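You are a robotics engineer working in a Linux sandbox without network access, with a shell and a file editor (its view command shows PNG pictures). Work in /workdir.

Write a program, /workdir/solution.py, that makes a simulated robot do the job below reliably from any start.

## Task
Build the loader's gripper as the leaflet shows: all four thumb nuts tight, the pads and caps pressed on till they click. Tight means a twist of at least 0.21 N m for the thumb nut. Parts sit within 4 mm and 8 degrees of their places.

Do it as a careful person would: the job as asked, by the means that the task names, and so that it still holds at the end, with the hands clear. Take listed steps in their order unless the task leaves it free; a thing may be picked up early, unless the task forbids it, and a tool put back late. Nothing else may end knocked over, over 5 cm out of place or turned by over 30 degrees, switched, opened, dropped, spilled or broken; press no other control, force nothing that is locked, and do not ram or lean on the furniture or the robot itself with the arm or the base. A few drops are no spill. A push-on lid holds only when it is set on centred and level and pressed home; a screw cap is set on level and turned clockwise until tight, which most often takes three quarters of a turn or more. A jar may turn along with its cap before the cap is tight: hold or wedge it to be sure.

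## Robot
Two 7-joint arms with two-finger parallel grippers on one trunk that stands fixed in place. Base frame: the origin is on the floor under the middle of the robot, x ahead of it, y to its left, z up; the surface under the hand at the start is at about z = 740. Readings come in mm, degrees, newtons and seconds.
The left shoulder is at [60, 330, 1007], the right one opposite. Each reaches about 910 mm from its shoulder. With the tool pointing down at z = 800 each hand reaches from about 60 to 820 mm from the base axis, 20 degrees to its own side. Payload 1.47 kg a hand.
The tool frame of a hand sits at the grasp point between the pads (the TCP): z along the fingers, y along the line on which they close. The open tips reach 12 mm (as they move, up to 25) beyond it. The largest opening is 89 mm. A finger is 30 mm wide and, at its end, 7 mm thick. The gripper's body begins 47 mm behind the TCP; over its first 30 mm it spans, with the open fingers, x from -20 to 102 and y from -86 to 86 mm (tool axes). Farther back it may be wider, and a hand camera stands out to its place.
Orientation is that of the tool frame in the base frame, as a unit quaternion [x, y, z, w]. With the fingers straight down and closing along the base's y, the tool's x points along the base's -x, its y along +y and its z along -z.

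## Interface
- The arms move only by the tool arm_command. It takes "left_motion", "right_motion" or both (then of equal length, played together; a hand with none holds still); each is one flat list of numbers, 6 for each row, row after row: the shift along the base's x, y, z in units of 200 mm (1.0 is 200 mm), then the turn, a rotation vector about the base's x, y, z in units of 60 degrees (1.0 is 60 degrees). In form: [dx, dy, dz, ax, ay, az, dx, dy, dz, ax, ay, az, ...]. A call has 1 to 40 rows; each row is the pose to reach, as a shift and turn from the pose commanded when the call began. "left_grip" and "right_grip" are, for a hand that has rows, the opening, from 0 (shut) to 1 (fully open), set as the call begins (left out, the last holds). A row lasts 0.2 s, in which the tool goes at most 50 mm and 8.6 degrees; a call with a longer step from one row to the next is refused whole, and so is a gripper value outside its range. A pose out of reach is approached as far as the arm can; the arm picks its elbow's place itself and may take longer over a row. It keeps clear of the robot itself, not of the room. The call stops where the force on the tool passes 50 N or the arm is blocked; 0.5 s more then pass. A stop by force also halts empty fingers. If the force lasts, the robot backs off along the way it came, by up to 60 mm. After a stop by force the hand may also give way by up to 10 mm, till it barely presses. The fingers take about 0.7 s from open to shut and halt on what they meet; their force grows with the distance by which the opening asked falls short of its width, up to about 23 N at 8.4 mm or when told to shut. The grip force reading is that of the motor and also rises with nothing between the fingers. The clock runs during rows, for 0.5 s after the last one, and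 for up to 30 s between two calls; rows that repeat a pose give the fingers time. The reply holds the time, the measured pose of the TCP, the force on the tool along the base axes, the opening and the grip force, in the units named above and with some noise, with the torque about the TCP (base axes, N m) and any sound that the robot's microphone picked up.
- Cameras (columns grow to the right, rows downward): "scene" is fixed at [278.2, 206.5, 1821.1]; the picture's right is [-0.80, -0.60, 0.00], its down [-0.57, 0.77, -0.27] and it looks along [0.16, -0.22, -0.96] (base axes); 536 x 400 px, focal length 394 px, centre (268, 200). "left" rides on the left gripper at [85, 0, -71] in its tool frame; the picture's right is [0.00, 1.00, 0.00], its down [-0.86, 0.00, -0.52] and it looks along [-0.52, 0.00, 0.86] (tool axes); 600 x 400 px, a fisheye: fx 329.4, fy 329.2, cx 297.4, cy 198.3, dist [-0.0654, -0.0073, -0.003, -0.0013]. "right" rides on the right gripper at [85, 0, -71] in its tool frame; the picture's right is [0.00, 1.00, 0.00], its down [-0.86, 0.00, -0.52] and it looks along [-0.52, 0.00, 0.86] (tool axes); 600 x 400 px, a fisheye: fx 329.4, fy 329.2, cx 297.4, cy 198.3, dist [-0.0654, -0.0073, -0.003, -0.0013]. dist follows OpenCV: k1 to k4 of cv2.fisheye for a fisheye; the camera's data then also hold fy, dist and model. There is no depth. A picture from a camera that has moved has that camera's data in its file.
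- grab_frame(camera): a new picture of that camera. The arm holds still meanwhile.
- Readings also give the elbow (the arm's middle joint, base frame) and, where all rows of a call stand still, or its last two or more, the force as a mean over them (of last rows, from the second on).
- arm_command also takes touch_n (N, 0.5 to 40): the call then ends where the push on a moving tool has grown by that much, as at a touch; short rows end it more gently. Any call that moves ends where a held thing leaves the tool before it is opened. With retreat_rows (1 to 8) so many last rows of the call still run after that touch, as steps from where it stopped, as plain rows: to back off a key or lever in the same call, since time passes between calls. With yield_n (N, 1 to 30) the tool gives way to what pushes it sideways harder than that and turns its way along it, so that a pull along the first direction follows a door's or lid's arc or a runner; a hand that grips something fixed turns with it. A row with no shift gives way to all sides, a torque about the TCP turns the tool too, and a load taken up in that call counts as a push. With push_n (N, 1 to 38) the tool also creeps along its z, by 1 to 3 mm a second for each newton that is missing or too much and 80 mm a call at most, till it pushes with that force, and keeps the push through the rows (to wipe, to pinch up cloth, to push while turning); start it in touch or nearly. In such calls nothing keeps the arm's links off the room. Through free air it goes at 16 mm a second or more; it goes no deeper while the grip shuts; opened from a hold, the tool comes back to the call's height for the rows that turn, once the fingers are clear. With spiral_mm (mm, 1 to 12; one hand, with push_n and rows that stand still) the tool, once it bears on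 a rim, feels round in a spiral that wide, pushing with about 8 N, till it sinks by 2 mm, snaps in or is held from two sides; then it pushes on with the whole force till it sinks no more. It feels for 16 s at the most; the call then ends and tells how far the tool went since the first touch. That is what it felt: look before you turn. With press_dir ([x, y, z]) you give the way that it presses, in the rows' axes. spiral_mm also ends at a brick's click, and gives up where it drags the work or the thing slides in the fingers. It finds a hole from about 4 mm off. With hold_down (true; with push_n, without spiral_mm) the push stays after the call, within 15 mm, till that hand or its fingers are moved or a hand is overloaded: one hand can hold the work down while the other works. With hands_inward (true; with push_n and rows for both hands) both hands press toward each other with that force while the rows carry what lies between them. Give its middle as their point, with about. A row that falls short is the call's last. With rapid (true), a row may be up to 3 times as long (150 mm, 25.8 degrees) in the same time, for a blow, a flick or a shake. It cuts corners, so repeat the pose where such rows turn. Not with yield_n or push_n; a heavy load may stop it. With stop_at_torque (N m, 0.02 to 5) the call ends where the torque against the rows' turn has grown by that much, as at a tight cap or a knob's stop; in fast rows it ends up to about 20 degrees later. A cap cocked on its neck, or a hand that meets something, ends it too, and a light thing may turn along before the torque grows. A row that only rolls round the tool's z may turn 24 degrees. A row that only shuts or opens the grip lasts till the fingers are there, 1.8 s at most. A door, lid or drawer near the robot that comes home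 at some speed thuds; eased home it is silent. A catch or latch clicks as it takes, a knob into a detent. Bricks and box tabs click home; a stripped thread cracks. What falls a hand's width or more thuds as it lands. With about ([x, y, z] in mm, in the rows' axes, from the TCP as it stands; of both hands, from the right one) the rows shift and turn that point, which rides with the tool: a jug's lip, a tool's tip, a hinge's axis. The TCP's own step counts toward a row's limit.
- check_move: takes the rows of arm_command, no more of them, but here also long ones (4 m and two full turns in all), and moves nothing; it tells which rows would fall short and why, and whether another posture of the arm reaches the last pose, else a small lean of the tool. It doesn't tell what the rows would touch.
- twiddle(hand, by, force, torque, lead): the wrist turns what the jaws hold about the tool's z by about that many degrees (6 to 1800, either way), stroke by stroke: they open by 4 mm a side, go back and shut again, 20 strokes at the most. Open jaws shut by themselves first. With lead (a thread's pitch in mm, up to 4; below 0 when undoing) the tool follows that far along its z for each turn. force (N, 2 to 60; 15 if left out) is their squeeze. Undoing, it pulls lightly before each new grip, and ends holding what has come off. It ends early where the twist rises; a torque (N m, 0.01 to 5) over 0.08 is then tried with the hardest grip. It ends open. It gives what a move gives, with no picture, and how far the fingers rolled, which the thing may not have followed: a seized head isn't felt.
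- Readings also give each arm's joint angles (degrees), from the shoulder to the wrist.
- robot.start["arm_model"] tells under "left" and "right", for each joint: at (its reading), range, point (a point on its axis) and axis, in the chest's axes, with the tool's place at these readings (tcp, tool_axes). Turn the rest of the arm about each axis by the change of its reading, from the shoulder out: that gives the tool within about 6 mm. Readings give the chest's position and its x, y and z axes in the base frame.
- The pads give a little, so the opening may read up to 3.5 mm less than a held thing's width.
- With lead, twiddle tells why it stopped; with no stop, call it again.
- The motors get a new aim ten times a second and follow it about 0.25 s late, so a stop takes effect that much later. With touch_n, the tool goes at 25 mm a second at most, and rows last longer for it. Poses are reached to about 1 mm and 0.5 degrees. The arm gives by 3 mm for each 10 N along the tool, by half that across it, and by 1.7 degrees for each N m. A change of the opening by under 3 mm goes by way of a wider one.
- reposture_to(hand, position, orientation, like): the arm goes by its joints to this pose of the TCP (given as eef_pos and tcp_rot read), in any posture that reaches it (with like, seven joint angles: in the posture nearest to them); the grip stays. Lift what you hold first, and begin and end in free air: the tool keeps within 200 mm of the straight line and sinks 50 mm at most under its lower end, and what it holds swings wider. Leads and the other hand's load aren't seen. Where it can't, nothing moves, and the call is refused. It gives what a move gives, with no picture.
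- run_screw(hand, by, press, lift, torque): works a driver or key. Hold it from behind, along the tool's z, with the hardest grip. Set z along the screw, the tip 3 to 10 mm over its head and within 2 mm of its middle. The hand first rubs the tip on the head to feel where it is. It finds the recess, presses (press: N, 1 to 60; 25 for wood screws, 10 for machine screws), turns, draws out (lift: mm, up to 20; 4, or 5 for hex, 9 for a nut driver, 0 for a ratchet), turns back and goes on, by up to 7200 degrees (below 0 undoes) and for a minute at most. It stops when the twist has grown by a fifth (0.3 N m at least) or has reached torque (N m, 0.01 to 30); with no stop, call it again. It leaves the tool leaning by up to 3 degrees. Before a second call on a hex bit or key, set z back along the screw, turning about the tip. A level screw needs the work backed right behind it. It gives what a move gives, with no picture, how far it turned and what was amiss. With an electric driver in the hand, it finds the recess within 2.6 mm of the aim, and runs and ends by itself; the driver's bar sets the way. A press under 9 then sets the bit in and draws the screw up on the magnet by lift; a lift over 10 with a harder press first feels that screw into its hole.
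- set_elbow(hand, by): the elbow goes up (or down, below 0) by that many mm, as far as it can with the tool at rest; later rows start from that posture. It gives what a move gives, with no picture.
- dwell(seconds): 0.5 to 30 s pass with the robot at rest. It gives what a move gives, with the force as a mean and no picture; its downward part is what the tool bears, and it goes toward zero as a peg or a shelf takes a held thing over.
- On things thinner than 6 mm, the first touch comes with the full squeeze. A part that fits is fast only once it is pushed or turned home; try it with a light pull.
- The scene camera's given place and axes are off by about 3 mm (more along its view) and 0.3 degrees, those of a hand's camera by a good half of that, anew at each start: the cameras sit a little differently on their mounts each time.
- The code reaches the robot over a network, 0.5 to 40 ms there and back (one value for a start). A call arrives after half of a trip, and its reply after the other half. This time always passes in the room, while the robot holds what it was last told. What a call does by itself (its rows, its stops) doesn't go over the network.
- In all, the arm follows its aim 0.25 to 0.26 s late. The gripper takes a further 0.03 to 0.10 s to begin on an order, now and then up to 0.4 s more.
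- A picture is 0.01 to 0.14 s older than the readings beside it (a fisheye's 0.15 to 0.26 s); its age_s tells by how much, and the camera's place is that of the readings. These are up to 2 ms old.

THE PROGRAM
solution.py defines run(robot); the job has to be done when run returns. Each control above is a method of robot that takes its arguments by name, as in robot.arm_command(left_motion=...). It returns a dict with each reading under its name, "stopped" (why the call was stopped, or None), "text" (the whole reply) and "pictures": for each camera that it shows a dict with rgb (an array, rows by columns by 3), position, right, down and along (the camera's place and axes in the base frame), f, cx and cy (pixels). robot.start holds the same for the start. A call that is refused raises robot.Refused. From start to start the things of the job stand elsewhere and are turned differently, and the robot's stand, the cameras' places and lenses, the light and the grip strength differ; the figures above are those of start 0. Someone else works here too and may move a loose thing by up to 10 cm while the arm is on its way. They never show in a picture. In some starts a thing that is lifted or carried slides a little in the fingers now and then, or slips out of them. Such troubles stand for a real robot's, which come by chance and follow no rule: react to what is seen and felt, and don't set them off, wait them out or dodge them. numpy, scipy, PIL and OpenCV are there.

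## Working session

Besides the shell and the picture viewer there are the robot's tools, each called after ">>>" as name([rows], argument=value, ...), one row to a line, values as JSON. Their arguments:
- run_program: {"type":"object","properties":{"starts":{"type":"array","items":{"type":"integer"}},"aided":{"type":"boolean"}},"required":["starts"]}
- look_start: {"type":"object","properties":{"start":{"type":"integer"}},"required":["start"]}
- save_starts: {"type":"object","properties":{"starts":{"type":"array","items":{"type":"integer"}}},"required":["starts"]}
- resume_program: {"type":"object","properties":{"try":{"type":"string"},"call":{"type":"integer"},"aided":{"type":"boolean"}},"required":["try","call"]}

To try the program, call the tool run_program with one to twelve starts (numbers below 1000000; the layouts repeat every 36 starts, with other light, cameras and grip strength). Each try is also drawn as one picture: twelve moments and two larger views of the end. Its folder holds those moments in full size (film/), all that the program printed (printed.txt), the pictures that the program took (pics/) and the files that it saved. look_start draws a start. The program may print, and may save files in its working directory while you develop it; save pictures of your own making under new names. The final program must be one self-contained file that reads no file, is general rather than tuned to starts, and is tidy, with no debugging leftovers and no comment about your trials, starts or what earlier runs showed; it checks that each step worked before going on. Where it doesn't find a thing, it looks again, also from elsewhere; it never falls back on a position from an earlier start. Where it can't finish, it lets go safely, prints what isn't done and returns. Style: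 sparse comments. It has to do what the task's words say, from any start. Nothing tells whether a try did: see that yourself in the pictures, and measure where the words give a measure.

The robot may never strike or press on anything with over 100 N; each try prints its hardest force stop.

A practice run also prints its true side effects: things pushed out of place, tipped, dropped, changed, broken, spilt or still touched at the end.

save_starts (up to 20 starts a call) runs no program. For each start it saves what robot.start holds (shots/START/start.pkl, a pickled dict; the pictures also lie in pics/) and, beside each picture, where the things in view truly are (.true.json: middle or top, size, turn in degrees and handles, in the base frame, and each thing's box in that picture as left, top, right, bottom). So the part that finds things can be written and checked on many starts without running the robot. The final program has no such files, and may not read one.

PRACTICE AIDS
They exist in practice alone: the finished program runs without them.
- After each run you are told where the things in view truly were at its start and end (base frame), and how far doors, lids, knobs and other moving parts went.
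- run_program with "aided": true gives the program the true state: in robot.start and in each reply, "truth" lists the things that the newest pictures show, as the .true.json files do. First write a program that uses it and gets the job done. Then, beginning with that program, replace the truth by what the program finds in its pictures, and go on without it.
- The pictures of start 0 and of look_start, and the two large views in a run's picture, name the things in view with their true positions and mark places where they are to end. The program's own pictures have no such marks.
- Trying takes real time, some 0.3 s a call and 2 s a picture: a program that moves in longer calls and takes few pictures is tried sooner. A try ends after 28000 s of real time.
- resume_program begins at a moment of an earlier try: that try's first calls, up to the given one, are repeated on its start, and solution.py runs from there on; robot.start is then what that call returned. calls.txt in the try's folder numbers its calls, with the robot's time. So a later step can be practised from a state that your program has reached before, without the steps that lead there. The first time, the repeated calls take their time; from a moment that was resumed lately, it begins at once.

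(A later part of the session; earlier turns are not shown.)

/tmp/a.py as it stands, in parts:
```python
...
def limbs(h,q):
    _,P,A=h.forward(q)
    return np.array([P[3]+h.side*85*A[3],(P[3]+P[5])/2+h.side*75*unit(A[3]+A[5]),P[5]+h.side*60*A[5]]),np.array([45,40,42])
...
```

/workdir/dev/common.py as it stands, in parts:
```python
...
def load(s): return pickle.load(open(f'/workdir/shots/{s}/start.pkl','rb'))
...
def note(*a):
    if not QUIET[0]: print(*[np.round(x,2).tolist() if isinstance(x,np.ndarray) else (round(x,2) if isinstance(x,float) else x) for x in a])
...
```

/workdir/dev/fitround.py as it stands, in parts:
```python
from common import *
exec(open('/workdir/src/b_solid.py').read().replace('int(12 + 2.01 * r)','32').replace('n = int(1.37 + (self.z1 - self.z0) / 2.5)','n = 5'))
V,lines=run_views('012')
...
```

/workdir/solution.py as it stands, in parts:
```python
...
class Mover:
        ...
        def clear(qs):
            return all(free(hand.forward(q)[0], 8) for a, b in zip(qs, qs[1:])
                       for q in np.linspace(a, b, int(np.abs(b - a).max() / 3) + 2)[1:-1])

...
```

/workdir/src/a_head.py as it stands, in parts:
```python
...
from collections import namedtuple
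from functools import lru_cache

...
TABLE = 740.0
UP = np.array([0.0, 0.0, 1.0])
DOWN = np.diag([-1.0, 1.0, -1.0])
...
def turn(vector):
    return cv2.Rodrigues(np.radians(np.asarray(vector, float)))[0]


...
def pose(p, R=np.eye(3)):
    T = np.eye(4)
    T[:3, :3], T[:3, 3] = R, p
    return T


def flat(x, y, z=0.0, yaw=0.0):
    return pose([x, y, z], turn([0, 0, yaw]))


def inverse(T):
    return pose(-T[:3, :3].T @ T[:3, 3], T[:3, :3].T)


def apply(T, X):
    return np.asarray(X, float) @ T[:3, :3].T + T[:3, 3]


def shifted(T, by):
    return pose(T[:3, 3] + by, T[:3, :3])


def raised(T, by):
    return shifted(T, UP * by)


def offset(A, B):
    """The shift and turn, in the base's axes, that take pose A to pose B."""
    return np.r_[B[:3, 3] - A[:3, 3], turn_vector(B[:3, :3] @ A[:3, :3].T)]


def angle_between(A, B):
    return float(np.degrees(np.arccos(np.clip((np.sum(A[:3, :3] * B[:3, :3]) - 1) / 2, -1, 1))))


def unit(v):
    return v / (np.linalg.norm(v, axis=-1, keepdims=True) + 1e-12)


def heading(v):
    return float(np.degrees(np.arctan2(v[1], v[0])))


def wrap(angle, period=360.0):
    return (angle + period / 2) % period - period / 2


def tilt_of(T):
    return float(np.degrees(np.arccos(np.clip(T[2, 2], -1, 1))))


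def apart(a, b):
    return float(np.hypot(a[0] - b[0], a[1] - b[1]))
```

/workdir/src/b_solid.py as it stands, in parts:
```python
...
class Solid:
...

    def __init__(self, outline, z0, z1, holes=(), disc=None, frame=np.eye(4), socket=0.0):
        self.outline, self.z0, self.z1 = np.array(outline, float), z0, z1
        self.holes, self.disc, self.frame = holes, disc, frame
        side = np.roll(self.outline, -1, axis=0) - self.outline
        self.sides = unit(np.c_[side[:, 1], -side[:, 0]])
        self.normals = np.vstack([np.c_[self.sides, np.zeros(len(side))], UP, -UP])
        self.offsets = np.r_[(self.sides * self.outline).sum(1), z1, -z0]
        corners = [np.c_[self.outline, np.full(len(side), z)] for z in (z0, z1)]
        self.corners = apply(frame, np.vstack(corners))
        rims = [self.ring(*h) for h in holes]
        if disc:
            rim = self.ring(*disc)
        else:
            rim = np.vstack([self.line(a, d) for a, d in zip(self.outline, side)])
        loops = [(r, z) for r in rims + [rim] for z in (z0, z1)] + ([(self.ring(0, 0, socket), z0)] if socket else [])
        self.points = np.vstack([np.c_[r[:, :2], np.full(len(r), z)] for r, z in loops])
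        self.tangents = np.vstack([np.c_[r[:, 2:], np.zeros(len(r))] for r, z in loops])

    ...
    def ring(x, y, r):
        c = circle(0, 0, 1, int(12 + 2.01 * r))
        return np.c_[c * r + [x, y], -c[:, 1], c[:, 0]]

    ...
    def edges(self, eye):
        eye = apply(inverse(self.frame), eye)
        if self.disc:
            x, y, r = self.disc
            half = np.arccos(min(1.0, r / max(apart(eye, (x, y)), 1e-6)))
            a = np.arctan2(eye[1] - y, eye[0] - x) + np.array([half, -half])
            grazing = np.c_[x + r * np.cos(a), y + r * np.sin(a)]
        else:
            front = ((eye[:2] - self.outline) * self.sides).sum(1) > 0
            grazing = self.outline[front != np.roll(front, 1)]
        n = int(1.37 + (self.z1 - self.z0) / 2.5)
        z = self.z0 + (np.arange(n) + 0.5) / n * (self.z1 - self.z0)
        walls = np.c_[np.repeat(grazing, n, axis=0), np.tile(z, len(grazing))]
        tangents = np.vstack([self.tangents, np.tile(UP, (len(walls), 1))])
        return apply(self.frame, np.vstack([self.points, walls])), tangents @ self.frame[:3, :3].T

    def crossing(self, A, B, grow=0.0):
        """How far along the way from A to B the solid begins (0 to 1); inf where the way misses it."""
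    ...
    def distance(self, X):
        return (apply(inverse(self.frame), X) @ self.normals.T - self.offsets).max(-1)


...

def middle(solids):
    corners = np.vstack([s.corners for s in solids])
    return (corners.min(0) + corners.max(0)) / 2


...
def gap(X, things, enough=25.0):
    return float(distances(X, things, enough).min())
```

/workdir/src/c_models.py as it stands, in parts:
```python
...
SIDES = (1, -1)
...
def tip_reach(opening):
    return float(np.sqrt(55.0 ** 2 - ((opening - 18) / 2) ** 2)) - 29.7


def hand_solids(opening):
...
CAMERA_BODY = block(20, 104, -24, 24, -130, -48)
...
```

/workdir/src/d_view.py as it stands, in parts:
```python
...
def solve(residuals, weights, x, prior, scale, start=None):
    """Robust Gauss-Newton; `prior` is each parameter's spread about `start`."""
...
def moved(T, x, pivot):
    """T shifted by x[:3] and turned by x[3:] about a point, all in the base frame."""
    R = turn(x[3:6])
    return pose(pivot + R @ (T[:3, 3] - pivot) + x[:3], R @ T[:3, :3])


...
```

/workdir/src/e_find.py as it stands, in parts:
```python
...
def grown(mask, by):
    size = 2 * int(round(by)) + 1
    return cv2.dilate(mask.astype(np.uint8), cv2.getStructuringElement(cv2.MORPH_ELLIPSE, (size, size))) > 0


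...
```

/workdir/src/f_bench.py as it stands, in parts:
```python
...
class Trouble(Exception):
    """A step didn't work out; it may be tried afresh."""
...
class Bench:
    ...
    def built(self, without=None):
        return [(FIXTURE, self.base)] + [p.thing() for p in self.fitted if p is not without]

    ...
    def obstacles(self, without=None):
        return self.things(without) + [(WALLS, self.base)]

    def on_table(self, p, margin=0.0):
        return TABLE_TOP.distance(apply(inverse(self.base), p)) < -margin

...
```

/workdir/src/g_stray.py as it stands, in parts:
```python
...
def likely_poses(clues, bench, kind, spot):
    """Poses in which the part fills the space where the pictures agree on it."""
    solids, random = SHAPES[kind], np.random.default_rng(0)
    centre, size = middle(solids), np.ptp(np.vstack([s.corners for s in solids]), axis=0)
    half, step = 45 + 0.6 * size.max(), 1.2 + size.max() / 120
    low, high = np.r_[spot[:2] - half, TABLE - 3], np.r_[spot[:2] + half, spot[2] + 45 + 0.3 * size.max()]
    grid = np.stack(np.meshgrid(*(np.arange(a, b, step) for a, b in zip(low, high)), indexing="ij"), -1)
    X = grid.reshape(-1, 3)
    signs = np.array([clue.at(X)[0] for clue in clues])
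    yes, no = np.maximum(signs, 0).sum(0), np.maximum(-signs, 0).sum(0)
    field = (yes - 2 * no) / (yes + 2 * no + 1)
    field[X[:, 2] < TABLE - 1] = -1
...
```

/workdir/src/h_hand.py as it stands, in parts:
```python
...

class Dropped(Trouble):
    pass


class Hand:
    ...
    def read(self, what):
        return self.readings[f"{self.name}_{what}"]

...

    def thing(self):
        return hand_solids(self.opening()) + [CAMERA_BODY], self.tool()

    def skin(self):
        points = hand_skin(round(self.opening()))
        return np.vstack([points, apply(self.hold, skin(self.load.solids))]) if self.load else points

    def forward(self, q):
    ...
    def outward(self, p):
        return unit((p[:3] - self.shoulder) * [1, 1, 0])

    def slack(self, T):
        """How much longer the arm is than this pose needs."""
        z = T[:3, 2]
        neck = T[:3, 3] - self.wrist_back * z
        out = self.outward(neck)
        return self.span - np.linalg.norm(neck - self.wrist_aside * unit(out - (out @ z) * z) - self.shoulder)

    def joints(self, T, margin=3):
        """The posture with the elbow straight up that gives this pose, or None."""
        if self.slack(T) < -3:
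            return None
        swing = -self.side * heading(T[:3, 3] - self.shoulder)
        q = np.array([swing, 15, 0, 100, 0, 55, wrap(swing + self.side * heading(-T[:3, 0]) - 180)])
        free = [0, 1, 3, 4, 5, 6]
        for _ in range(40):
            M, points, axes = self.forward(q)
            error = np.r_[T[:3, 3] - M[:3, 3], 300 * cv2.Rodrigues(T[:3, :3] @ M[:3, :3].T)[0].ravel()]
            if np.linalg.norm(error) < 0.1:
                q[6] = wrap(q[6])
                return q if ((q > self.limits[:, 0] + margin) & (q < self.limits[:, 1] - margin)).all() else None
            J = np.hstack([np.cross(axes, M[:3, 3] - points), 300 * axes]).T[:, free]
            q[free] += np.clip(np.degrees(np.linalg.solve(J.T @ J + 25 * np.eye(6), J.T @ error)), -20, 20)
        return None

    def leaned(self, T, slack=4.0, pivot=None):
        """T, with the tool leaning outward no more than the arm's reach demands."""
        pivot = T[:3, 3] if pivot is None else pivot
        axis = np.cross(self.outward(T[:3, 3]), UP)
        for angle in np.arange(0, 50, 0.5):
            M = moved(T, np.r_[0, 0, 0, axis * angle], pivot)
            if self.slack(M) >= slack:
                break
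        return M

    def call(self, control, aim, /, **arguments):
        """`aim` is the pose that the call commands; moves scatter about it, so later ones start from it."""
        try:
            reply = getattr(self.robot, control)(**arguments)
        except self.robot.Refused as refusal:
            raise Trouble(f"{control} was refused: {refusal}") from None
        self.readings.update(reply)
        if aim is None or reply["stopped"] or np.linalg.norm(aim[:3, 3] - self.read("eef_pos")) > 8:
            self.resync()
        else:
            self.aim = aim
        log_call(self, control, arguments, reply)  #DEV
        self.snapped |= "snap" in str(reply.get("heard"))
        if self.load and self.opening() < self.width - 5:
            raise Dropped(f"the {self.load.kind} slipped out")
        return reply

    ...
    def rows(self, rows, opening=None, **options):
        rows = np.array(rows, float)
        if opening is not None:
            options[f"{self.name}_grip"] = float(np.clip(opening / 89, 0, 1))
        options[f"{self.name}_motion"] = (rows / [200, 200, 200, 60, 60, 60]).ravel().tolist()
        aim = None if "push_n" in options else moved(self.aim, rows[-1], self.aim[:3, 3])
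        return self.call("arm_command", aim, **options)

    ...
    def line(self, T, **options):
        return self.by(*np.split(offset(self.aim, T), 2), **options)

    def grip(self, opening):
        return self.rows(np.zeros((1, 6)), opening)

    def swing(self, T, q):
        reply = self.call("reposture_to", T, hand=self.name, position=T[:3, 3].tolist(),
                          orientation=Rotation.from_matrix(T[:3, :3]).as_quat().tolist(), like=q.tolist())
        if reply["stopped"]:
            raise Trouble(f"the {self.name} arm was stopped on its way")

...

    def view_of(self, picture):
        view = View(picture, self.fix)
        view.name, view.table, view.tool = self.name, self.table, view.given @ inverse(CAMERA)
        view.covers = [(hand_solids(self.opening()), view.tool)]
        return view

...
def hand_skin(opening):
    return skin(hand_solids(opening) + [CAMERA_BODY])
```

View /workdir/v/a.png

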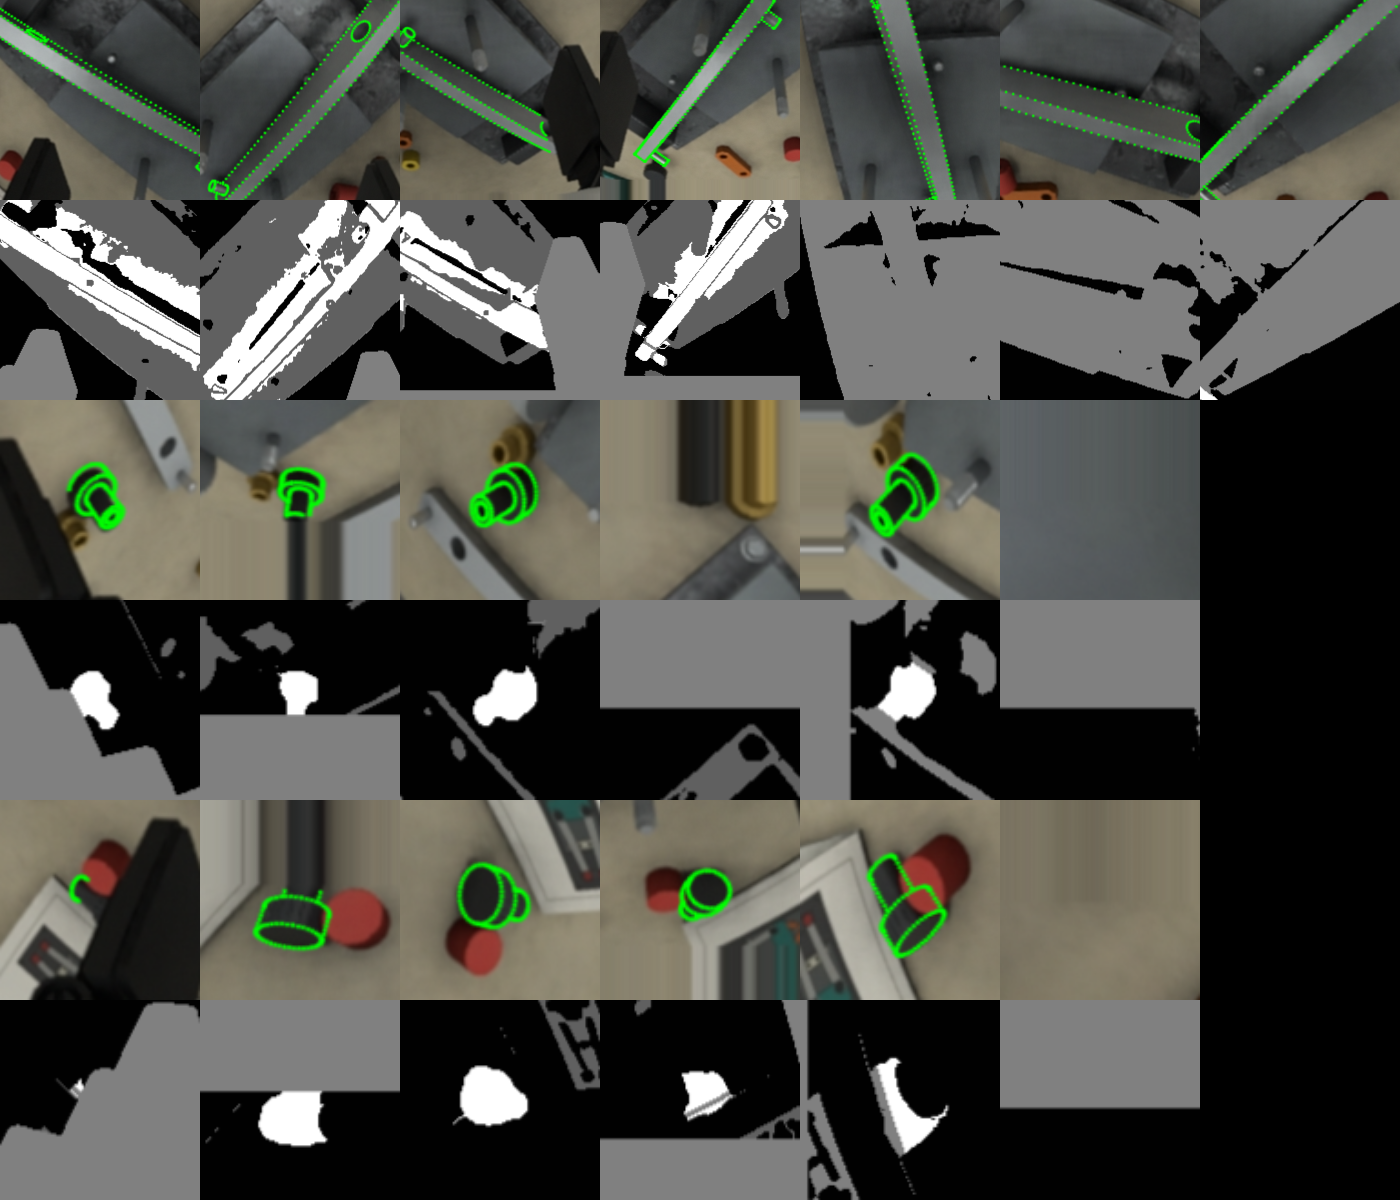

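```bash
cd /workdir && python3 - <<'E'
p='src/a_head.py'; s=open(p).read()
s=s.replace('''def heading(v):''','''def turning(a, b):
    """The shortest turn that takes direction a to direction b."""
    axis = np.cross(a, b)
    return unit(axis) * np.degrees(np.arctan2(np.linalg.norm(axis), a @ b))


def heading(v):''')
open(p,'w').write(s)

p='src/b_solid.py'; s=open(p).read()
s=s.replace('''def middle(solids):
    corners = np.vstack([s.corners for s in solids])
    return (corners.min(0) + corners.max(0)) / 2
''','''def corners_of(solids):
    return np.vstack([s.corners for s in solids])


def middle(solids):
    corners = corners_of(solids)
    return (corners.min(0) + corners.max(0)) / 2
''')
s+='''

class Relief:
    """How high things stand over each point of the table, with a margin all round."""

    LOW, STEP, SKY = np.array([0.0, -810.0]), 3.0, 2000.0

    def __init__(self, things, margin=12.0):
        heights = np.full((360, 540), TABLE, np.float32)
        self.heights = heights
        for solids, T in things:
            for solid in solids:
                corners = apply(T, solid.corners)
                (a, b), (c, d) = self.cells(corners.min(0) - 3), self.cells(corners.max(0) + 3) + 1
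                xy = np.dstack(np.mgrid[a:c, b:d]) * self.STEP + self.LOW
                ends = (apply(inverse(T), np.dstack([xy, np.full(xy.shape[:2], z)])) for z in (self.SKY, TABLE))
                share = np.minimum(solid.crossing(*ends, 1.0), 1)
                heights[a:c, b:d] = np.maximum(heights[a:c, b:d], self.SKY - share * (self.SKY - TABLE))
        self.heights = cv2.dilate(heights, disc(margin / self.STEP)) + margin

    def cells(self, X):
        return np.clip(np.rint((X[..., :2] - self.LOW) / self.STEP).astype(int), 0, np.array(self.heights.shape) - 1)

    def lift(self, X, least):
        """How far these points have to rise to clear everything and be `least` over the table."""
        return float((np.maximum(self.heights[tuple(self.cells(X).T)], TABLE + least) - X[:, 2]).max())


def disc(radius):
    size = 2 * int(round(radius)) + 1
    return cv2.getStructuringElement(cv2.MORPH_ELLIPSE, (size, size))
'''
s=s.replace('''    def __init__(self, outline, z0, z1, holes=(), disc=None, frame=np.eye(4), socket=0.0):
        self.outline, self.z0, self.z1 = np.array(outline, float), z0, z1
        self.holes, self.disc, self.frame = holes, disc, frame''','''    def __init__(self, outline, z0, z1, holes=(), round_as=None, frame=np.eye(4), socket=0.0):
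        self.outline, self.z0, self.z1 = np.array(outline, float), z0, z1
        self.round_as, self.frame = round_as, frame''').replace('''        if disc:
            rim = self.ring(*disc)''','''        if round_as:
            rim = self.ring(*round_as)''').replace('''        if self.disc:
            x, y, r = self.disc''','''        if self.round_as:
            x, y, r = self.round_as''')
open(p,'w').write(s)

p='src/e_find.py'; s=open(p).read()
s=s.replace('''    size = 2 * int(round(by)) + 1
    return cv2.dilate(mask.astype(np.uint8), cv2.getStructuringElement(cv2.MORPH_ELLIPSE, (size, size))) > 0''','''    return cv2.dilate(mask.astype(np.uint8), disc(by)) > 0''')
s=s.replace('np.vstack([s.corners for s in solids])','corners_of(solids)')
open(p,'w').write(s)
p='src/g_stray.py'; s=open(p).read()
s=s.replace('np.vstack([s.corners for s in solids])','corners_of(solids)')
open(p,'w').write(s)

p='src/h_hand.py'; s=open(p).read()
a=s.index('    def joints(self'); b=s.index('    def leaned(')
s=s[:a]+'''    def limbs(self, q):
        """Centres of balls of radius LIMB round elbow, forearm and wrist, which stand out to the arm's own side."""
        _, points, axes = self.forward(q)
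        elbow, wrist = points[3] + 85 * self.side * axes[3], points[5] + 60 * self.side * axes[5]
        return np.array([elbow, (elbow + wrist) / 2, wrist, points[5]])

    def refine(self, T, q):
        """The posture near q, with the same third joint, that gives this pose; or None."""
        q, free = np.array(q, float), [0, 1, 3, 4, 5, 6]
        for _ in range(40):
            M, points, axes = self.forward(q)
            error = np.r_[T[:3, 3] - M[:3, 3], 300 * cv2.Rodrigues(T[:3, :3] @ M[:3, :3].T)[0].ravel()]
            if np.linalg.norm(error) < 0.1:
                return q
            J = np.hstack([np.cross(axes, M[:3, 3] - points), 300 * axes]).T[:, free]
            q[free] += np.clip(np.degrees(np.linalg.solve(J.T @ J + 25 * np.eye(6), J.T @ error)), -20, 20)
        return None

    def joints(self, T, tuck=0.0, margin=3.0):
        """The posture that gives this pose with the elbow straight up, or tucked in by an angle; or None."""
        if self.slack(T) < -3:
            return None
        swing = -self.side * heading(T[:3, 3] - self.shoulder)
        q = self.refine(T, [swing - tuck, 15, tuck, 100, 0, 55, wrap(swing + self.side * heading(-T[:3, 0]) - 180)])
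        if q is not None:
            q[6] = wrap(q[6])
            if ((q > self.limits[:, 0] + margin) & (q < self.limits[:, 1] - margin)).all():
                return q
        return None

    def between(self, a, b, step=3.0):
        return np.linspace(a, b, int(np.abs(b - a).max() / step) + 2)

'''+s[b:]
a=s.index('    def swing(self'); b=s.index('    def view_of(')
s=s[:a]+'''    def swing(self, q):
        T = self.forward(q)[0]
        self.unhindered(self.call("reposture_to", T, hand=self.name, position=T[:3, 3].tolist(),
                                  orientation=Rotation.from_matrix(T[:3, :3]).as_quat().tolist(), like=q.tolist()))

    def glide(self, way):
        """Follow a chain of close poses at an easy pace."""
        steps = [max(np.linalg.norm(B[:3, 3] - A[:3, 3]) / 28, angle_between(A, B) / 7) for A, B in zip(way, way[1:])]
        along = np.r_[0, np.cumsum(np.add(steps, 1e-6))]
        marks = np.interp(np.linspace(0, along[-1], int(along[-1]) + 2)[1:], along, np.arange(len(way)))
        way = [moved(way[i], offset(way[i], way[i + 1]) * (mark - i), way[i][:3, 3])
               for mark, i in zip(marks, np.minimum(marks.astype(int), len(way) - 2))]
        for done in range(0, len(way), 22):
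            self.unhindered(self.rows([offset(self.aim, T) for T in way[done:done + 22]]))

    def unhindered(self, reply):
        if reply["stopped"]:
            raise Trouble(f"the {self.name} arm was stopped on its way")

'''+s[b:]
s=s.replace('''class Dropped(Trouble):
    pass
''','''LIMB = 44.0


class Dropped(Trouble):
    """The held part has left the fingers."""
''')
s=s.replace('''    def thing(self):
        return hand_solids''','''    def angles(self):
        return np.array(self.read("joint angles"), float)

    def thing(self):
        return hand_solids''')
s=s.replace('''            raise Dropped(f"the {self.load.kind} slipped out")''','''            part, self.load = self.load, None
            raise Dropped(f"the {part.kind} slipped out")''')
open(p,'w').write(s)
E
cat > src/i_mover.py <<'E'


# ---------------------------------------------------------------- moving about

def aimed(x, y, z, yaw, pitch=0.0):
    """A tool pose; at yaw 0 the camera is toward -x, and pitch lifts the camera's side."""
    return pose([x, y, z], turn([0, 0, yaw]) @ DOWN @ turn([0, pitch, 0]))


def upward(T):
    """The steepest way up on which the jaws slide off what is between them."""
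    return unit(UP - T[2, 1] * T[:3, 1])


class Mover:
    def __init__(self, robot):
        self.robot, self.readings = robot, dict(robot.start)
        self.hands = [Hand(robot, self.readings, name) for name in ("left", "right")]
        self.bench = None

    def other(self, hand):
        return self.hands[hand is self.hands[0]]

    def elbow_room(self, hand, q):
        balls = hand.limbs(q)
        return min(gap(balls, self.bench.upright() + self.bench.built(), 80), balls[:, 2].min() - TABLE - 45) - LIMB

    def posture(self, hand, T, margin=3.0):
        """Joint angles for a pose, with the elbow tucked in as far as the walls demand; or None."""
        for tuck in (0, 25, 50):
            q = hand.joints(T, tuck, margin)
            if q is None or self.elbow_room(hand, q) > 0:
                return q
        return None

    def lowest(self, hand, T, relief, least):
        """The height from which hand and load clear everything, at this place and in this attitude."""
        X = hand.skin()
        for _ in range(2):
            T = raised(T, relief.lift(apply(hand.leaned(T), X), least))
        return T[2, 3]

    def route(self, hand, goal):
        """Postures to swing through: the lowest way on which hand and arm stay clear."""
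        relief, X, now = Relief(self.bench.obstacles(hand.load)), hand.skin(), hand.angles()
        other, room = [self.other(hand).thing()], min(0, self.elbow_room(hand, now) - 1)
        heights = [max(T[2, 3], self.lowest(hand, T, relief, 48) + 3) for T in (hand.aim, goal)]

        def free(q):
            P = apply(hand.forward(q)[0], X)
            return relief.lift(P, 48) < 4 and self.elbow_room(hand, q) > room and gap(P, other, 10) >= 10

        for detour in (None, "in front", "elbow in"):
            for floor in np.arange(min(heights), max(1130, min(heights) + 1), 20):
                first, last = (hand.leaned(raised(T, max(z, floor) - T[2, 3])) for T, z in zip((hand.aim, goal), heights))
                a, b = hand.refine(first, now), self.posture(hand, last, 1)
                if b is None:
                    break
                qs = [now if a is None else a, b]
                if detour == "in front":
                    via = hand.joints(aimed(420, 200 * hand.side, floor, 180))
                    qs[1:1] = [np.r_[via[:6], q[6]] for q in qs]
                if detour == "elbow in":
                    qs[1:1] = [hand.refine(T, q + np.array([-1, 0, 1, 0, 0, 0, 0]) * (40 - q[2])) for T, q in zip((first, last), qs)]
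                if all(q is not None for q in qs) and all(free(q) for a, b in zip(qs, qs[1:]) for q in hand.between(a, b)[1:]):
                    return first, qs
        raise Trouble(f"the {hand.name} arm has no free way")

    def swing_over(self, hand, goal):
        first, qs = self.route(hand, goal)
        if first[2, 3] > hand.aim[2, 3] + 3:
            hand.unhindered(hand.line(first))
        for a, b in zip(qs, qs[1:]):
            for q in np.linspace(a, b, int(abs(b[0] - a[0]) / 65) + 2)[1:]:
                hand.swing(q)

    def carry(self, hand, goal):
        """Take the load over the goal, gently and no higher than need be; False if the arm has to swing for it."""
        a, b = hand.angles(), self.posture(hand, hand.leaned(goal), 1)
        if b is None or b[2]:
            return False
        relief = Relief(self.bench.obstacles(hand.load), 12 + hand.load.doubt)
        # The wrist turns first: rows that turn it far would draw the elbow outward.
        turned = np.r_[a[:6], b[6]] if abs(b[6] - a[6]) > 30 else a
        qs = hand.between(turned, b, 0.7)
        way = [hand.forward(q)[0] for q in qs]
        z = np.array([self.lowest(hand, T, relief, 22 + hand.load.doubt) for T in way])
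        z[0] = max(hand.aim[2, 3], *(self.lowest(hand, hand.forward(q)[0], relief, 22) for q in hand.between(a, turned)))
        z[-1] = max(z[-1], goal[2, 3])
        along = np.r_[0, np.cumsum([apart(A[:3, 3], B[:3, 3]) + angle_between(A, B) for A, B in zip(way, way[1:])])]
        z = (z - np.maximum(np.abs(along - along[:, None]) - 15, 0)).max(1)
        way = [hand.leaned(raised(T, height - T[2, 3]), 3) for T, height in zip(way, z)]
        q = hand.refine(way[0], turned)
        if z.max() > 1000 or q is None or min(self.elbow_room(hand, q) for q in qs[::4]) < 0:
            return False
        hand.unhindered(hand.line(hand.leaned(raised(hand.aim, z[0] - hand.aim[2, 3]), 3), step=20))
        if turned is not a:
            hand.swing(q)
        hand.glide([hand.aim] + way[1:])
        return True

    def travel(self, hand, goal):
        if not self.other(hand).parked:
            self.park(self.other(hand))
        hand.parked = False
        if not (hand.load and self.carry(hand, goal)):
            self.swing_over(hand, goal)
        goal = hand.leaned(goal, 3)
        if hand.aim[2, 3] > goal[2, 3] + 1:
            hand.unhindered(hand.line(goal, step=20))

    def park(self, hand):
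        self.swing_over(hand, aimed(300, 330 * hand.side, 1060, 180))
        hand.parked = True

    def spread(self, hand, opening):
        """Set the empty fingers' opening, after rising to where there is room for that."""
        if abs(hand.opening() - opening) > 2:
            X = apply(hand.aim, np.vstack([hand_skin(round(opening)), hand.skin()]))
            lift = Relief(self.bench.things()).lift(X, 48)
            if lift > 0:
                hand.line(hand.leaned(raised(hand.aim, lift + 3)))
            hand.grip(opening)

    def viewpoint(self, hand, p, yaw, pitch=0.0, back=0.0):
        """A pose over p, clear of everything, that this hand can take at about this yaw; or None."""
        relief = Relief(self.bench.obstacles(), 24)
        for more in (0, 20, -20, 45, -45):
            T = aimed(*p, yaw + more, pitch)
            T = shifted(T, back * unit(T[:3, 0] * [1, 1, 0]))
            for inward in (0, 50, 100):
                M = shifted(T, inward * unit(np.r_[self.bench.base[:2, 3] - [150, 0] - p[:2], 0]))
                lift = max(0.0, self.lowest(hand, M, relief, 60) - M[2, 3])
                if lift < 90 and self.posture(hand, hand.leaned(raised(M, lift)), 8) is not None:
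                    return raised(M, lift)
        return None
E
cat > src/j_grips.py <<'E'


# ---------------------------------------------------------------- choosing grips and places

Grip = namedtuple("Grip", "cost hand tool opening hold width")
ATTITUDES = np.array([(DOWN @ turn([0, pitch, 0]) @ turn([roll, 0, 0]))[2]
                      for pitch in range(-30, 61, 5) for roll in range(-45, 46, 15)])


def gripping(x, y, yaw, pitch, tips, width):
    """The tool pose that pinches at (x, y) with the fingers' lowest corner at height `tips`."""
    aside = np.clip(0.4 * pitch, -9, 9)
    z = tips + (15 - abs(aside)) * abs(np.sin(np.radians(pitch)))
    return aimed(x, y, z, yaw, pitch) @ pose([aside, 0, -tip_reach(width)])


@lru_cache(None)
def hand_corners(width):
    return corners_of(hand_solids(width) + hand_solids(width + 12) + [CAMERA_BODY])


def resting(part, hold, width):
    """The attitude in which a part held so is best set down: its cost, and up in the tool's frame and the fall that remains."""
    axis = hold[:3, 2] * (-1 if part.kit.reversible and hold[2, 2] > 0 else 1)
    ups = np.vstack([ATTITUDES, axis]) if axis[2] < -0.45 else ATTITUDES
    low = (apply(hold, corners_of(part.solids)) @ ups.T).min(0)
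    fall = np.maximum(low - (hand_corners(round(width)) @ ups.T).min(0) + 1, 0)
    cosine = ups @ axis
    tilt = np.degrees(np.arccos(np.clip(np.abs(cosine) if part.kit.reversible else cosine, -1, 1)))
    cost = np.where(tilt <= part.kit.steady, 4 * tilt / part.kit.steady, 14 + np.abs(tilt - 90) / 8) + fall * np.maximum(1, fall / 5)
    best = cost.argmin()
    return cost[best], ups[best], low[best] - fall[best]


def pinches(part):
    """Where the jaws can lie on a part: the point between them and their axis, in its frame, and the width."""
    body, up = part.solids[0], part.T[2, :3]
    height, z = body.z1 - body.z0, (body.z0 + body.z1) / 2
    if body.round_as:
        yaws = np.arange(0, 180, 15) if abs(up[2]) > 0.7 else heading(up) + np.array([90])
        ways = [((0, 0, z), turn([0, 0, yaw])[0] * [1, -1, 1], 2 * body.round_as[2]) for yaw in yaws]
        return ways + [((0, 0, z), UP, height)] * (len(part.solids) == 1)
    places = part.kit.grips[::2]
    return [((x, y, z), axis, width) for x, y, yaw in places for axis, width in ((turn([0, 0, yaw])[:, 1], part.kit.width), (UP, height))]


def awkward_grips(part):
    """Tilted grips on a part in any pose, as (cost of the grip itself, tool, hold, width), cheapest first."""
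    body, found = part.solids[0], []
    grid = np.mgrid[-24:25, 0:1, -30:31].reshape(3, -1).T.astype(float)
    for point, axis, width in pinches(part):
        point, axis = apply(part.T, point), part.T[:3, :3] @ axis
        slope, level = np.degrees(np.arcsin(np.clip(axis[2], -1, 1))), unit(axis * [1, 1, 0])
        for roll in {0, -12, 12, round(np.clip(slope, -22, 22)), round(np.clip(slope, -40, 40))} - {-2, -1, 1, 2}:
            if abs(slope - roll) > 50 or abs(slope) > 80:
                continue
            y = level * np.cos(np.radians(roll)) + UP * np.sin(np.radians(roll))
            z = unit(UP - y[2] * y)
            frame = pose(point, np.c_[np.cross(y, z), y, z])
            settled = inverse(frame) @ moved(part.T, np.r_[0, 0, 0, turning(axis, y)], point)
            side = np.array([0, width / 2 - (0.3 if body.round_as else 2.5), 0])
            patch = grid[np.maximum(*(body.distance(apply(inverse(settled), grid + s * side)) for s in SIDES)) < 0]
            if not len(patch):
                continue
            top = patch[np.abs(patch[:, 0]) <= np.abs(patch[:, 0]).min() + 4, 2].max()
            bottom = max(apply(settled, body.corners)[:, 2].min() + 1.8, top - 18)
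            for slide, yaw, pitch, tips in product((0, -6, 6), (0, 180), (-30, -15, 0, 8, 15, 22, 30, 37, 45, 60),
                                                   np.linspace(min(bottom, top - 4), top - 4, 4)):
                back = inverse(gripping(slide, 0, yaw, pitch, tips, width))
                held = apply(back, patch)
                bite = np.minimum(tip_reach(width) - held[:, 2], 15 - np.abs(held[:, 0])).max()
                if bite > 3:
                    cost = resting(part, back @ settled, width)[0] + 20 / min(bite, 10) + abs(slide) / 8
                    cost += abs(slope - roll) / 4 + abs(roll) / 10 + abs(pitch) / 12
                    found.append((cost, frame @ inverse(back), back @ settled, width))
    return sorted(found, key=lambda grip: grip[0])


class Planner(Mover):
    def __init__(self, robot):
        super().__init__(robot)
        self.failed = []

    def cost(self, hand, T, opening, things, lean=0.0):
        """How awkward it is to bring the open fingers down to this pose; inf if they can't get there."""
        if hand.slack(T) < 3 - 4.5 * lean or hand.side * T[1, 3] < -230:
            return np.inf
        M, X = hand.leaned(T, 3), hand_skin(round(opening))
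        P = apply(M, X)
        if P[:, 2].min() < TABLE + 0.5 or gap(P, things, 2) < 0.4 or gap(P[X[:, 2] < -20], self.bench.upright(), 16) < 16:
            return np.inf
        room = min(gap(P + upward(M) * h, things, 8) for h in (7, 20, 35))
        q = self.posture(hand, M, 8) if room > 1.2 else None
        if q is None or self.posture(hand, hand.leaned(raised(T, 60)), 8) is None:
            return np.inf
        failures = sum(np.linalg.norm(F[:3, 3] - T[:3, 3]) < 10 and angle_between(F, T) < 25 for F in self.failed)
        strain = max(0, abs(q[6]) - 120) / 60 + max(0, 30 - hand.slack(M)) / 15 + q[2] / 10
        return 24 / room - 3 + 4 * angle_between(M, T) + strain + 12 * failures

    def opened(self, hand, T, width, things):
        """The cost of coming down to this pose with the best opening for a thing that wide, and that opening."""
        openings = [min(width + 2 * spare, 88) for spare in (8, 5, 3)]
        return min((self.cost(hand, T, opening, things) + 16 / max(opening - width, 1), opening) for opening in openings)

    def grips(self, hand, part):
        """The ways in which this hand can take an upright part from straight above."""
        kit, things, found = part.kit, self.bench.things(part), []
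        for x, y, yaw in kit.grips if tilt_of(part.T) < 1 else ():
            G = gripping(x, y, yaw, 0, kit.tips, kit.width)
            cost, opening = self.opened(hand, part.T @ G, kit.width, things)
            if cost < np.inf:
                cost += apart((x, y), kit.grips[0]) / 12 - hand.side * part.T[1, 3] / 300
                found.append(Grip(cost, hand, part.T @ G, opening, inverse(G), kit.width))
        return found

    def rescue(self, part):
        """The best grip of any kind that takes the part from where it lies to the table, or None."""
        things, outline = self.bench.things(), apply(part.T, skin(part.solids, 2))
        best = Grip(np.inf, *[None] * 5)
        for cost, T, hold, width in awkward_grips(part):
            if cost + 1 > min(best.cost, 45):
                break
            P = apply(inverse(T), outline)
            between = P[(np.abs(P[:, 0]) < 17) & (P[:, 2] < tip_reach(width) + 2), 1]
            span = max(width, 2 * np.abs(between).max(initial=0))
            for hand in self.hands:
                more, opening = self.opened(hand, T, span, things)
                if cost + more < best.cost:
                    best = Grip(cost + more, hand, T, opening, hold, width)
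        return best if best.hand else None

    def seating(self, hand, part, hold, seat):
        """The best of the part's equal poses in a seat, for a hand that holds it so: cost and pose."""
        things, opening = self.bench.things(part), part.kit.width + 8
        poses = [seat @ flat(0, 0, 0, yaw) for yaw in range(0, 360, part.kit.period or 15)]
        return min(((self.cost(hand, S @ inverse(hold), opening, things, 3), S) for S in poses), key=lambda c: c[0])

    def finishers(self, part, seat):
        """The hands and holds with which the part can be put into its seat, and their costs."""
        kit, ways = part.kit, []
        for hand in self.hands:
            holds = [inverse(gripping(x, y, yaw, 0, kit.tips, kit.width)) for x, y, yaw in kit.grips]
            costs = [self.seating(hand, part, hold, seat)[0] for hold in (holds if kit.period else holds[:1])]
            ways += [(cost, hand, hold) for cost, hold in zip(np.resize(costs, len(holds)), holds) if cost < np.inf]
        return ways

    def clearing(self, hand, finishers):
        """Where and how this hand can set its load down, so that a finisher can take it from there."""
        part, bench = hand.load, self.bench
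        things, (_, up, low) = bench.things(part), resting(part, hand.hold, hand.width)
        attitude = pose([0, 0, -low], turn(turning(DOWN @ up, UP)) @ DOWN) @ hand.hold
        attitude = shifted(attitude, -apply(attitude, middle(part.solids)) * [1, 1, 0])
        outline, upright = apply(attitude, skin(part.solids, 10)), tilt_of(attitude) < 2
        size, spots = np.hypot(*outline[:, :2].T).max(), []
        for X, Y in product(range(-440, 441, 40), range(-220, 141, 30)):
            p = apply(bench.base, [X, Y, 4])
            room = gap(np.array([p, p + 26 * UP]), things, size + (60 if upright else 120)) - size
            reach = min(hand.slack(aimed(*p, 0)), max([h.slack(aimed(*p, 0)) for _, h, _ in finishers], default=99))
            if room > 15 - 0.7 * size and reach > 0 and bench.on_table(p, 40 if upright else 85):
                spots.append((apart(p, hand.aim[:3, 3]) / 150 + abs(X) / 300 - room / 10 - min(reach, 60) / 30, X, Y))
        best = np.inf, None
        for rank, (_, X, Y) in enumerate(sorted(spots)[:60]):
            for yaw in range(0, 360, 30):
                place = bench.base @ flat(X, Y, 0, yaw)
                P, S = apply(place, outline), place @ attitude
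                if gap(P, things, 20) < 20 or not bench.on_table(P, 20).all():
                    continue
                cost = self.cost(hand, S @ inverse(hand.hold), hand.width + 12, things) + rank / 10
                if cost < best[0] and upright and finishers:
                    cost += 20 * all(self.cost(h, S @ inverse(hold), part.kit.width + 16, things) > 4 for _, h, hold in finishers)
                if cost < best[0]:
                    best = cost, S
            if best[0] < 3 + rank / 5:
                break
        if best[1] is None:
            raise Trouble(f"there is no free place for the {part.kind}")
        return best[1]

    def ease(self, part, T):
        """How well a part at this pose lies for gripping."""
        P = apply(T, skin(part.solids))
        room = gap(P + 3 * UP, self.bench.things(part), 40) + min(gap(P, self.bench.upright(), 110), 110)
        return room + min(max(hand.slack(aimed(*P.mean(0), 0)) for hand in self.hands), 25)

    def shove(self, part):
        """A stroke of the shut fingers that slides the part to a better place: hand, first pose and shift; or None."""
        things, P, ways = self.bench.things(part), apply(part.T, skin(part.solids, 3)), []
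        for way in range(0, 360, 20):
            d = turn([0, 0, way])[:, 0]
            for far in range(8, 121, 8):
                if gap(P + d * far + 2 * UP, things, 3) < 0.5 or not self.bench.on_table(P + d * far, 20).all():
                    break
                if far % 24 == 0:
                    ways.append((self.ease(part, shifted(part.T, d * far)) - self.ease(part, part.T) - far / 8, way, d, far))
        centre, low, high = apply(part.T, middle(part.solids[:1])), P[:, 2].min(), P[:, 2].max()
        for gain, way, d, far in sorted(ways, key=lambda w: -w[0]):
            behind = ((centre - P) @ d)[np.abs(np.cross(P - centre, d)[:, 2]) < 12].max()
            for pitch, yaw, tips, back in product((0, 15, 30, 45), (90, 270, 0, 180), np.arange(low + 2.5, high - 3, 5)[:3], (12, 20, 28)):
                T = gripping(*(centre - d * (behind + back))[:2], way + yaw, pitch, tips, 0)
                for hand in self.hands:
                    if self.cost(hand, T, 0, things + [part.thing()]) < 12 and all(
                            self.cost(hand, shifted(T, d * s), 0, things) < 12 for s in np.linspace(0, far + 5, far // 12 + 1)[1:]):
                        note('shove', gain, way, far, pitch, yaw, tips - low, back)  #DEV
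                        return hand, T, d * (far + 5)
        return None
E
mv src/j_job.py src/k_job.py; sed -i 's/^from functools import lru_cache/from functools import lru_cache\nfrom itertools import product/' src/a_head.py; cat /tmp/o1.txt /tmp/o2.txt | cut -c1-200
```

```text
10.0 cap   n=1 rank=0 true z8 t90 | z8 t90 err 0.5 sc 0.77 sup 0.81/309 16s
10.1 nut   n=1 rank=0 true z26 t0 | NONE [('likely', 'thumb nut', 0.5232442021369934, 5)] 19s
10.2 link  n=1 rank=0 true z6 t0 | z5 t1 err 0.9 sc 0.75 sup 0.93/399 18s
10.3 sleev n=1 rank=0 true z42 t90 | z42 t89 err 0.6 sc 0.84 sup 0.78/551 21s
10.4 bush  n=1 rank=0 true z43 t0 | z43 t1 err 0.6 sc 0.84 sup 0.69/787 17s
10.5 nut   n=1 rank=None | NONE [('likely', 'thumb nut', 0.6383571624755859, 5)] 13s
10.6 pad   n=1 rank=0 true z19 t180 | z19 t179 err 0.7 sc 0.78 sup 0.80/456 18s
10.7 lever n=1 rank=0 true z19 t3 | z5 t152 err 15.0 sc 0.66 sup 0.45/1005 BAD [(152, 1)] 35s
10.8 bush  n=1 rank=0 true z11 t180 | z11 t179 err 0.2 sc 0.81 sup 0.88/365 15s
10.9 nut   n=1 rank=None | z50 t180 err -1.0 sc 0.66 sup 0.77/977 25s
10.10 sleev n=1 rank=0 true z9 t180 | z9 t1 err 0.6 sc 0.81 sup 0.83/397 14s
2.0 pad   n=1 rank=0 true z11 t0 | z11 t3 err 0.4 sc 0.80 sup 0.66/213 17s
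2.1 nut   n=1 rank=None | z12 t74 err -1.0 sc 0.65 sup 0.70/192 15s
2.2 sleev n=1 rank=0 true z42 t90 | z42 t90 err 1.0 sc 0.84 sup 0.69/588 19s
2.3 link  n=1 rank=0 true z38 t0 | NONE [('likely', 'toggle link', 0.692345380783081, 4)] 22s
2.4 cap   n=1 rank=0 true z8 t90 | z8 t92 err 0.5 sc 0.65 sup 0.80/198 15s
2.5 sleev n=1 rank=0 true z42 t90 | z44 t77 err 2.4 sc 0.84 sup 0.48/590 BAD [(77, 15)] 18s
2.6 pad   n=1 rank=0 true z12 t90 | z13 t90 err 1.1 sc 0.83 sup 0.79/453 21s
2.7 plate n=1 rank=0 true z5 t0 | z4 t0 err 1.1 sc 0.68 sup 0.88/573 22s
3.0 pad   n=1 rank=0 true z11 t0 | z11 t0 err 0.4 sc 0.80 sup 0.75/222 16s
3.1 cap   n=1 rank=0 true z8 t90 | z8 t92 err 0.3 sc 0.80 sup 0.82/312 17s
3.2 plate n=1 rank=0 true z5 t180 | z4 t0 err 0.8 sc 0.71 sup 0.90/875 18s
```

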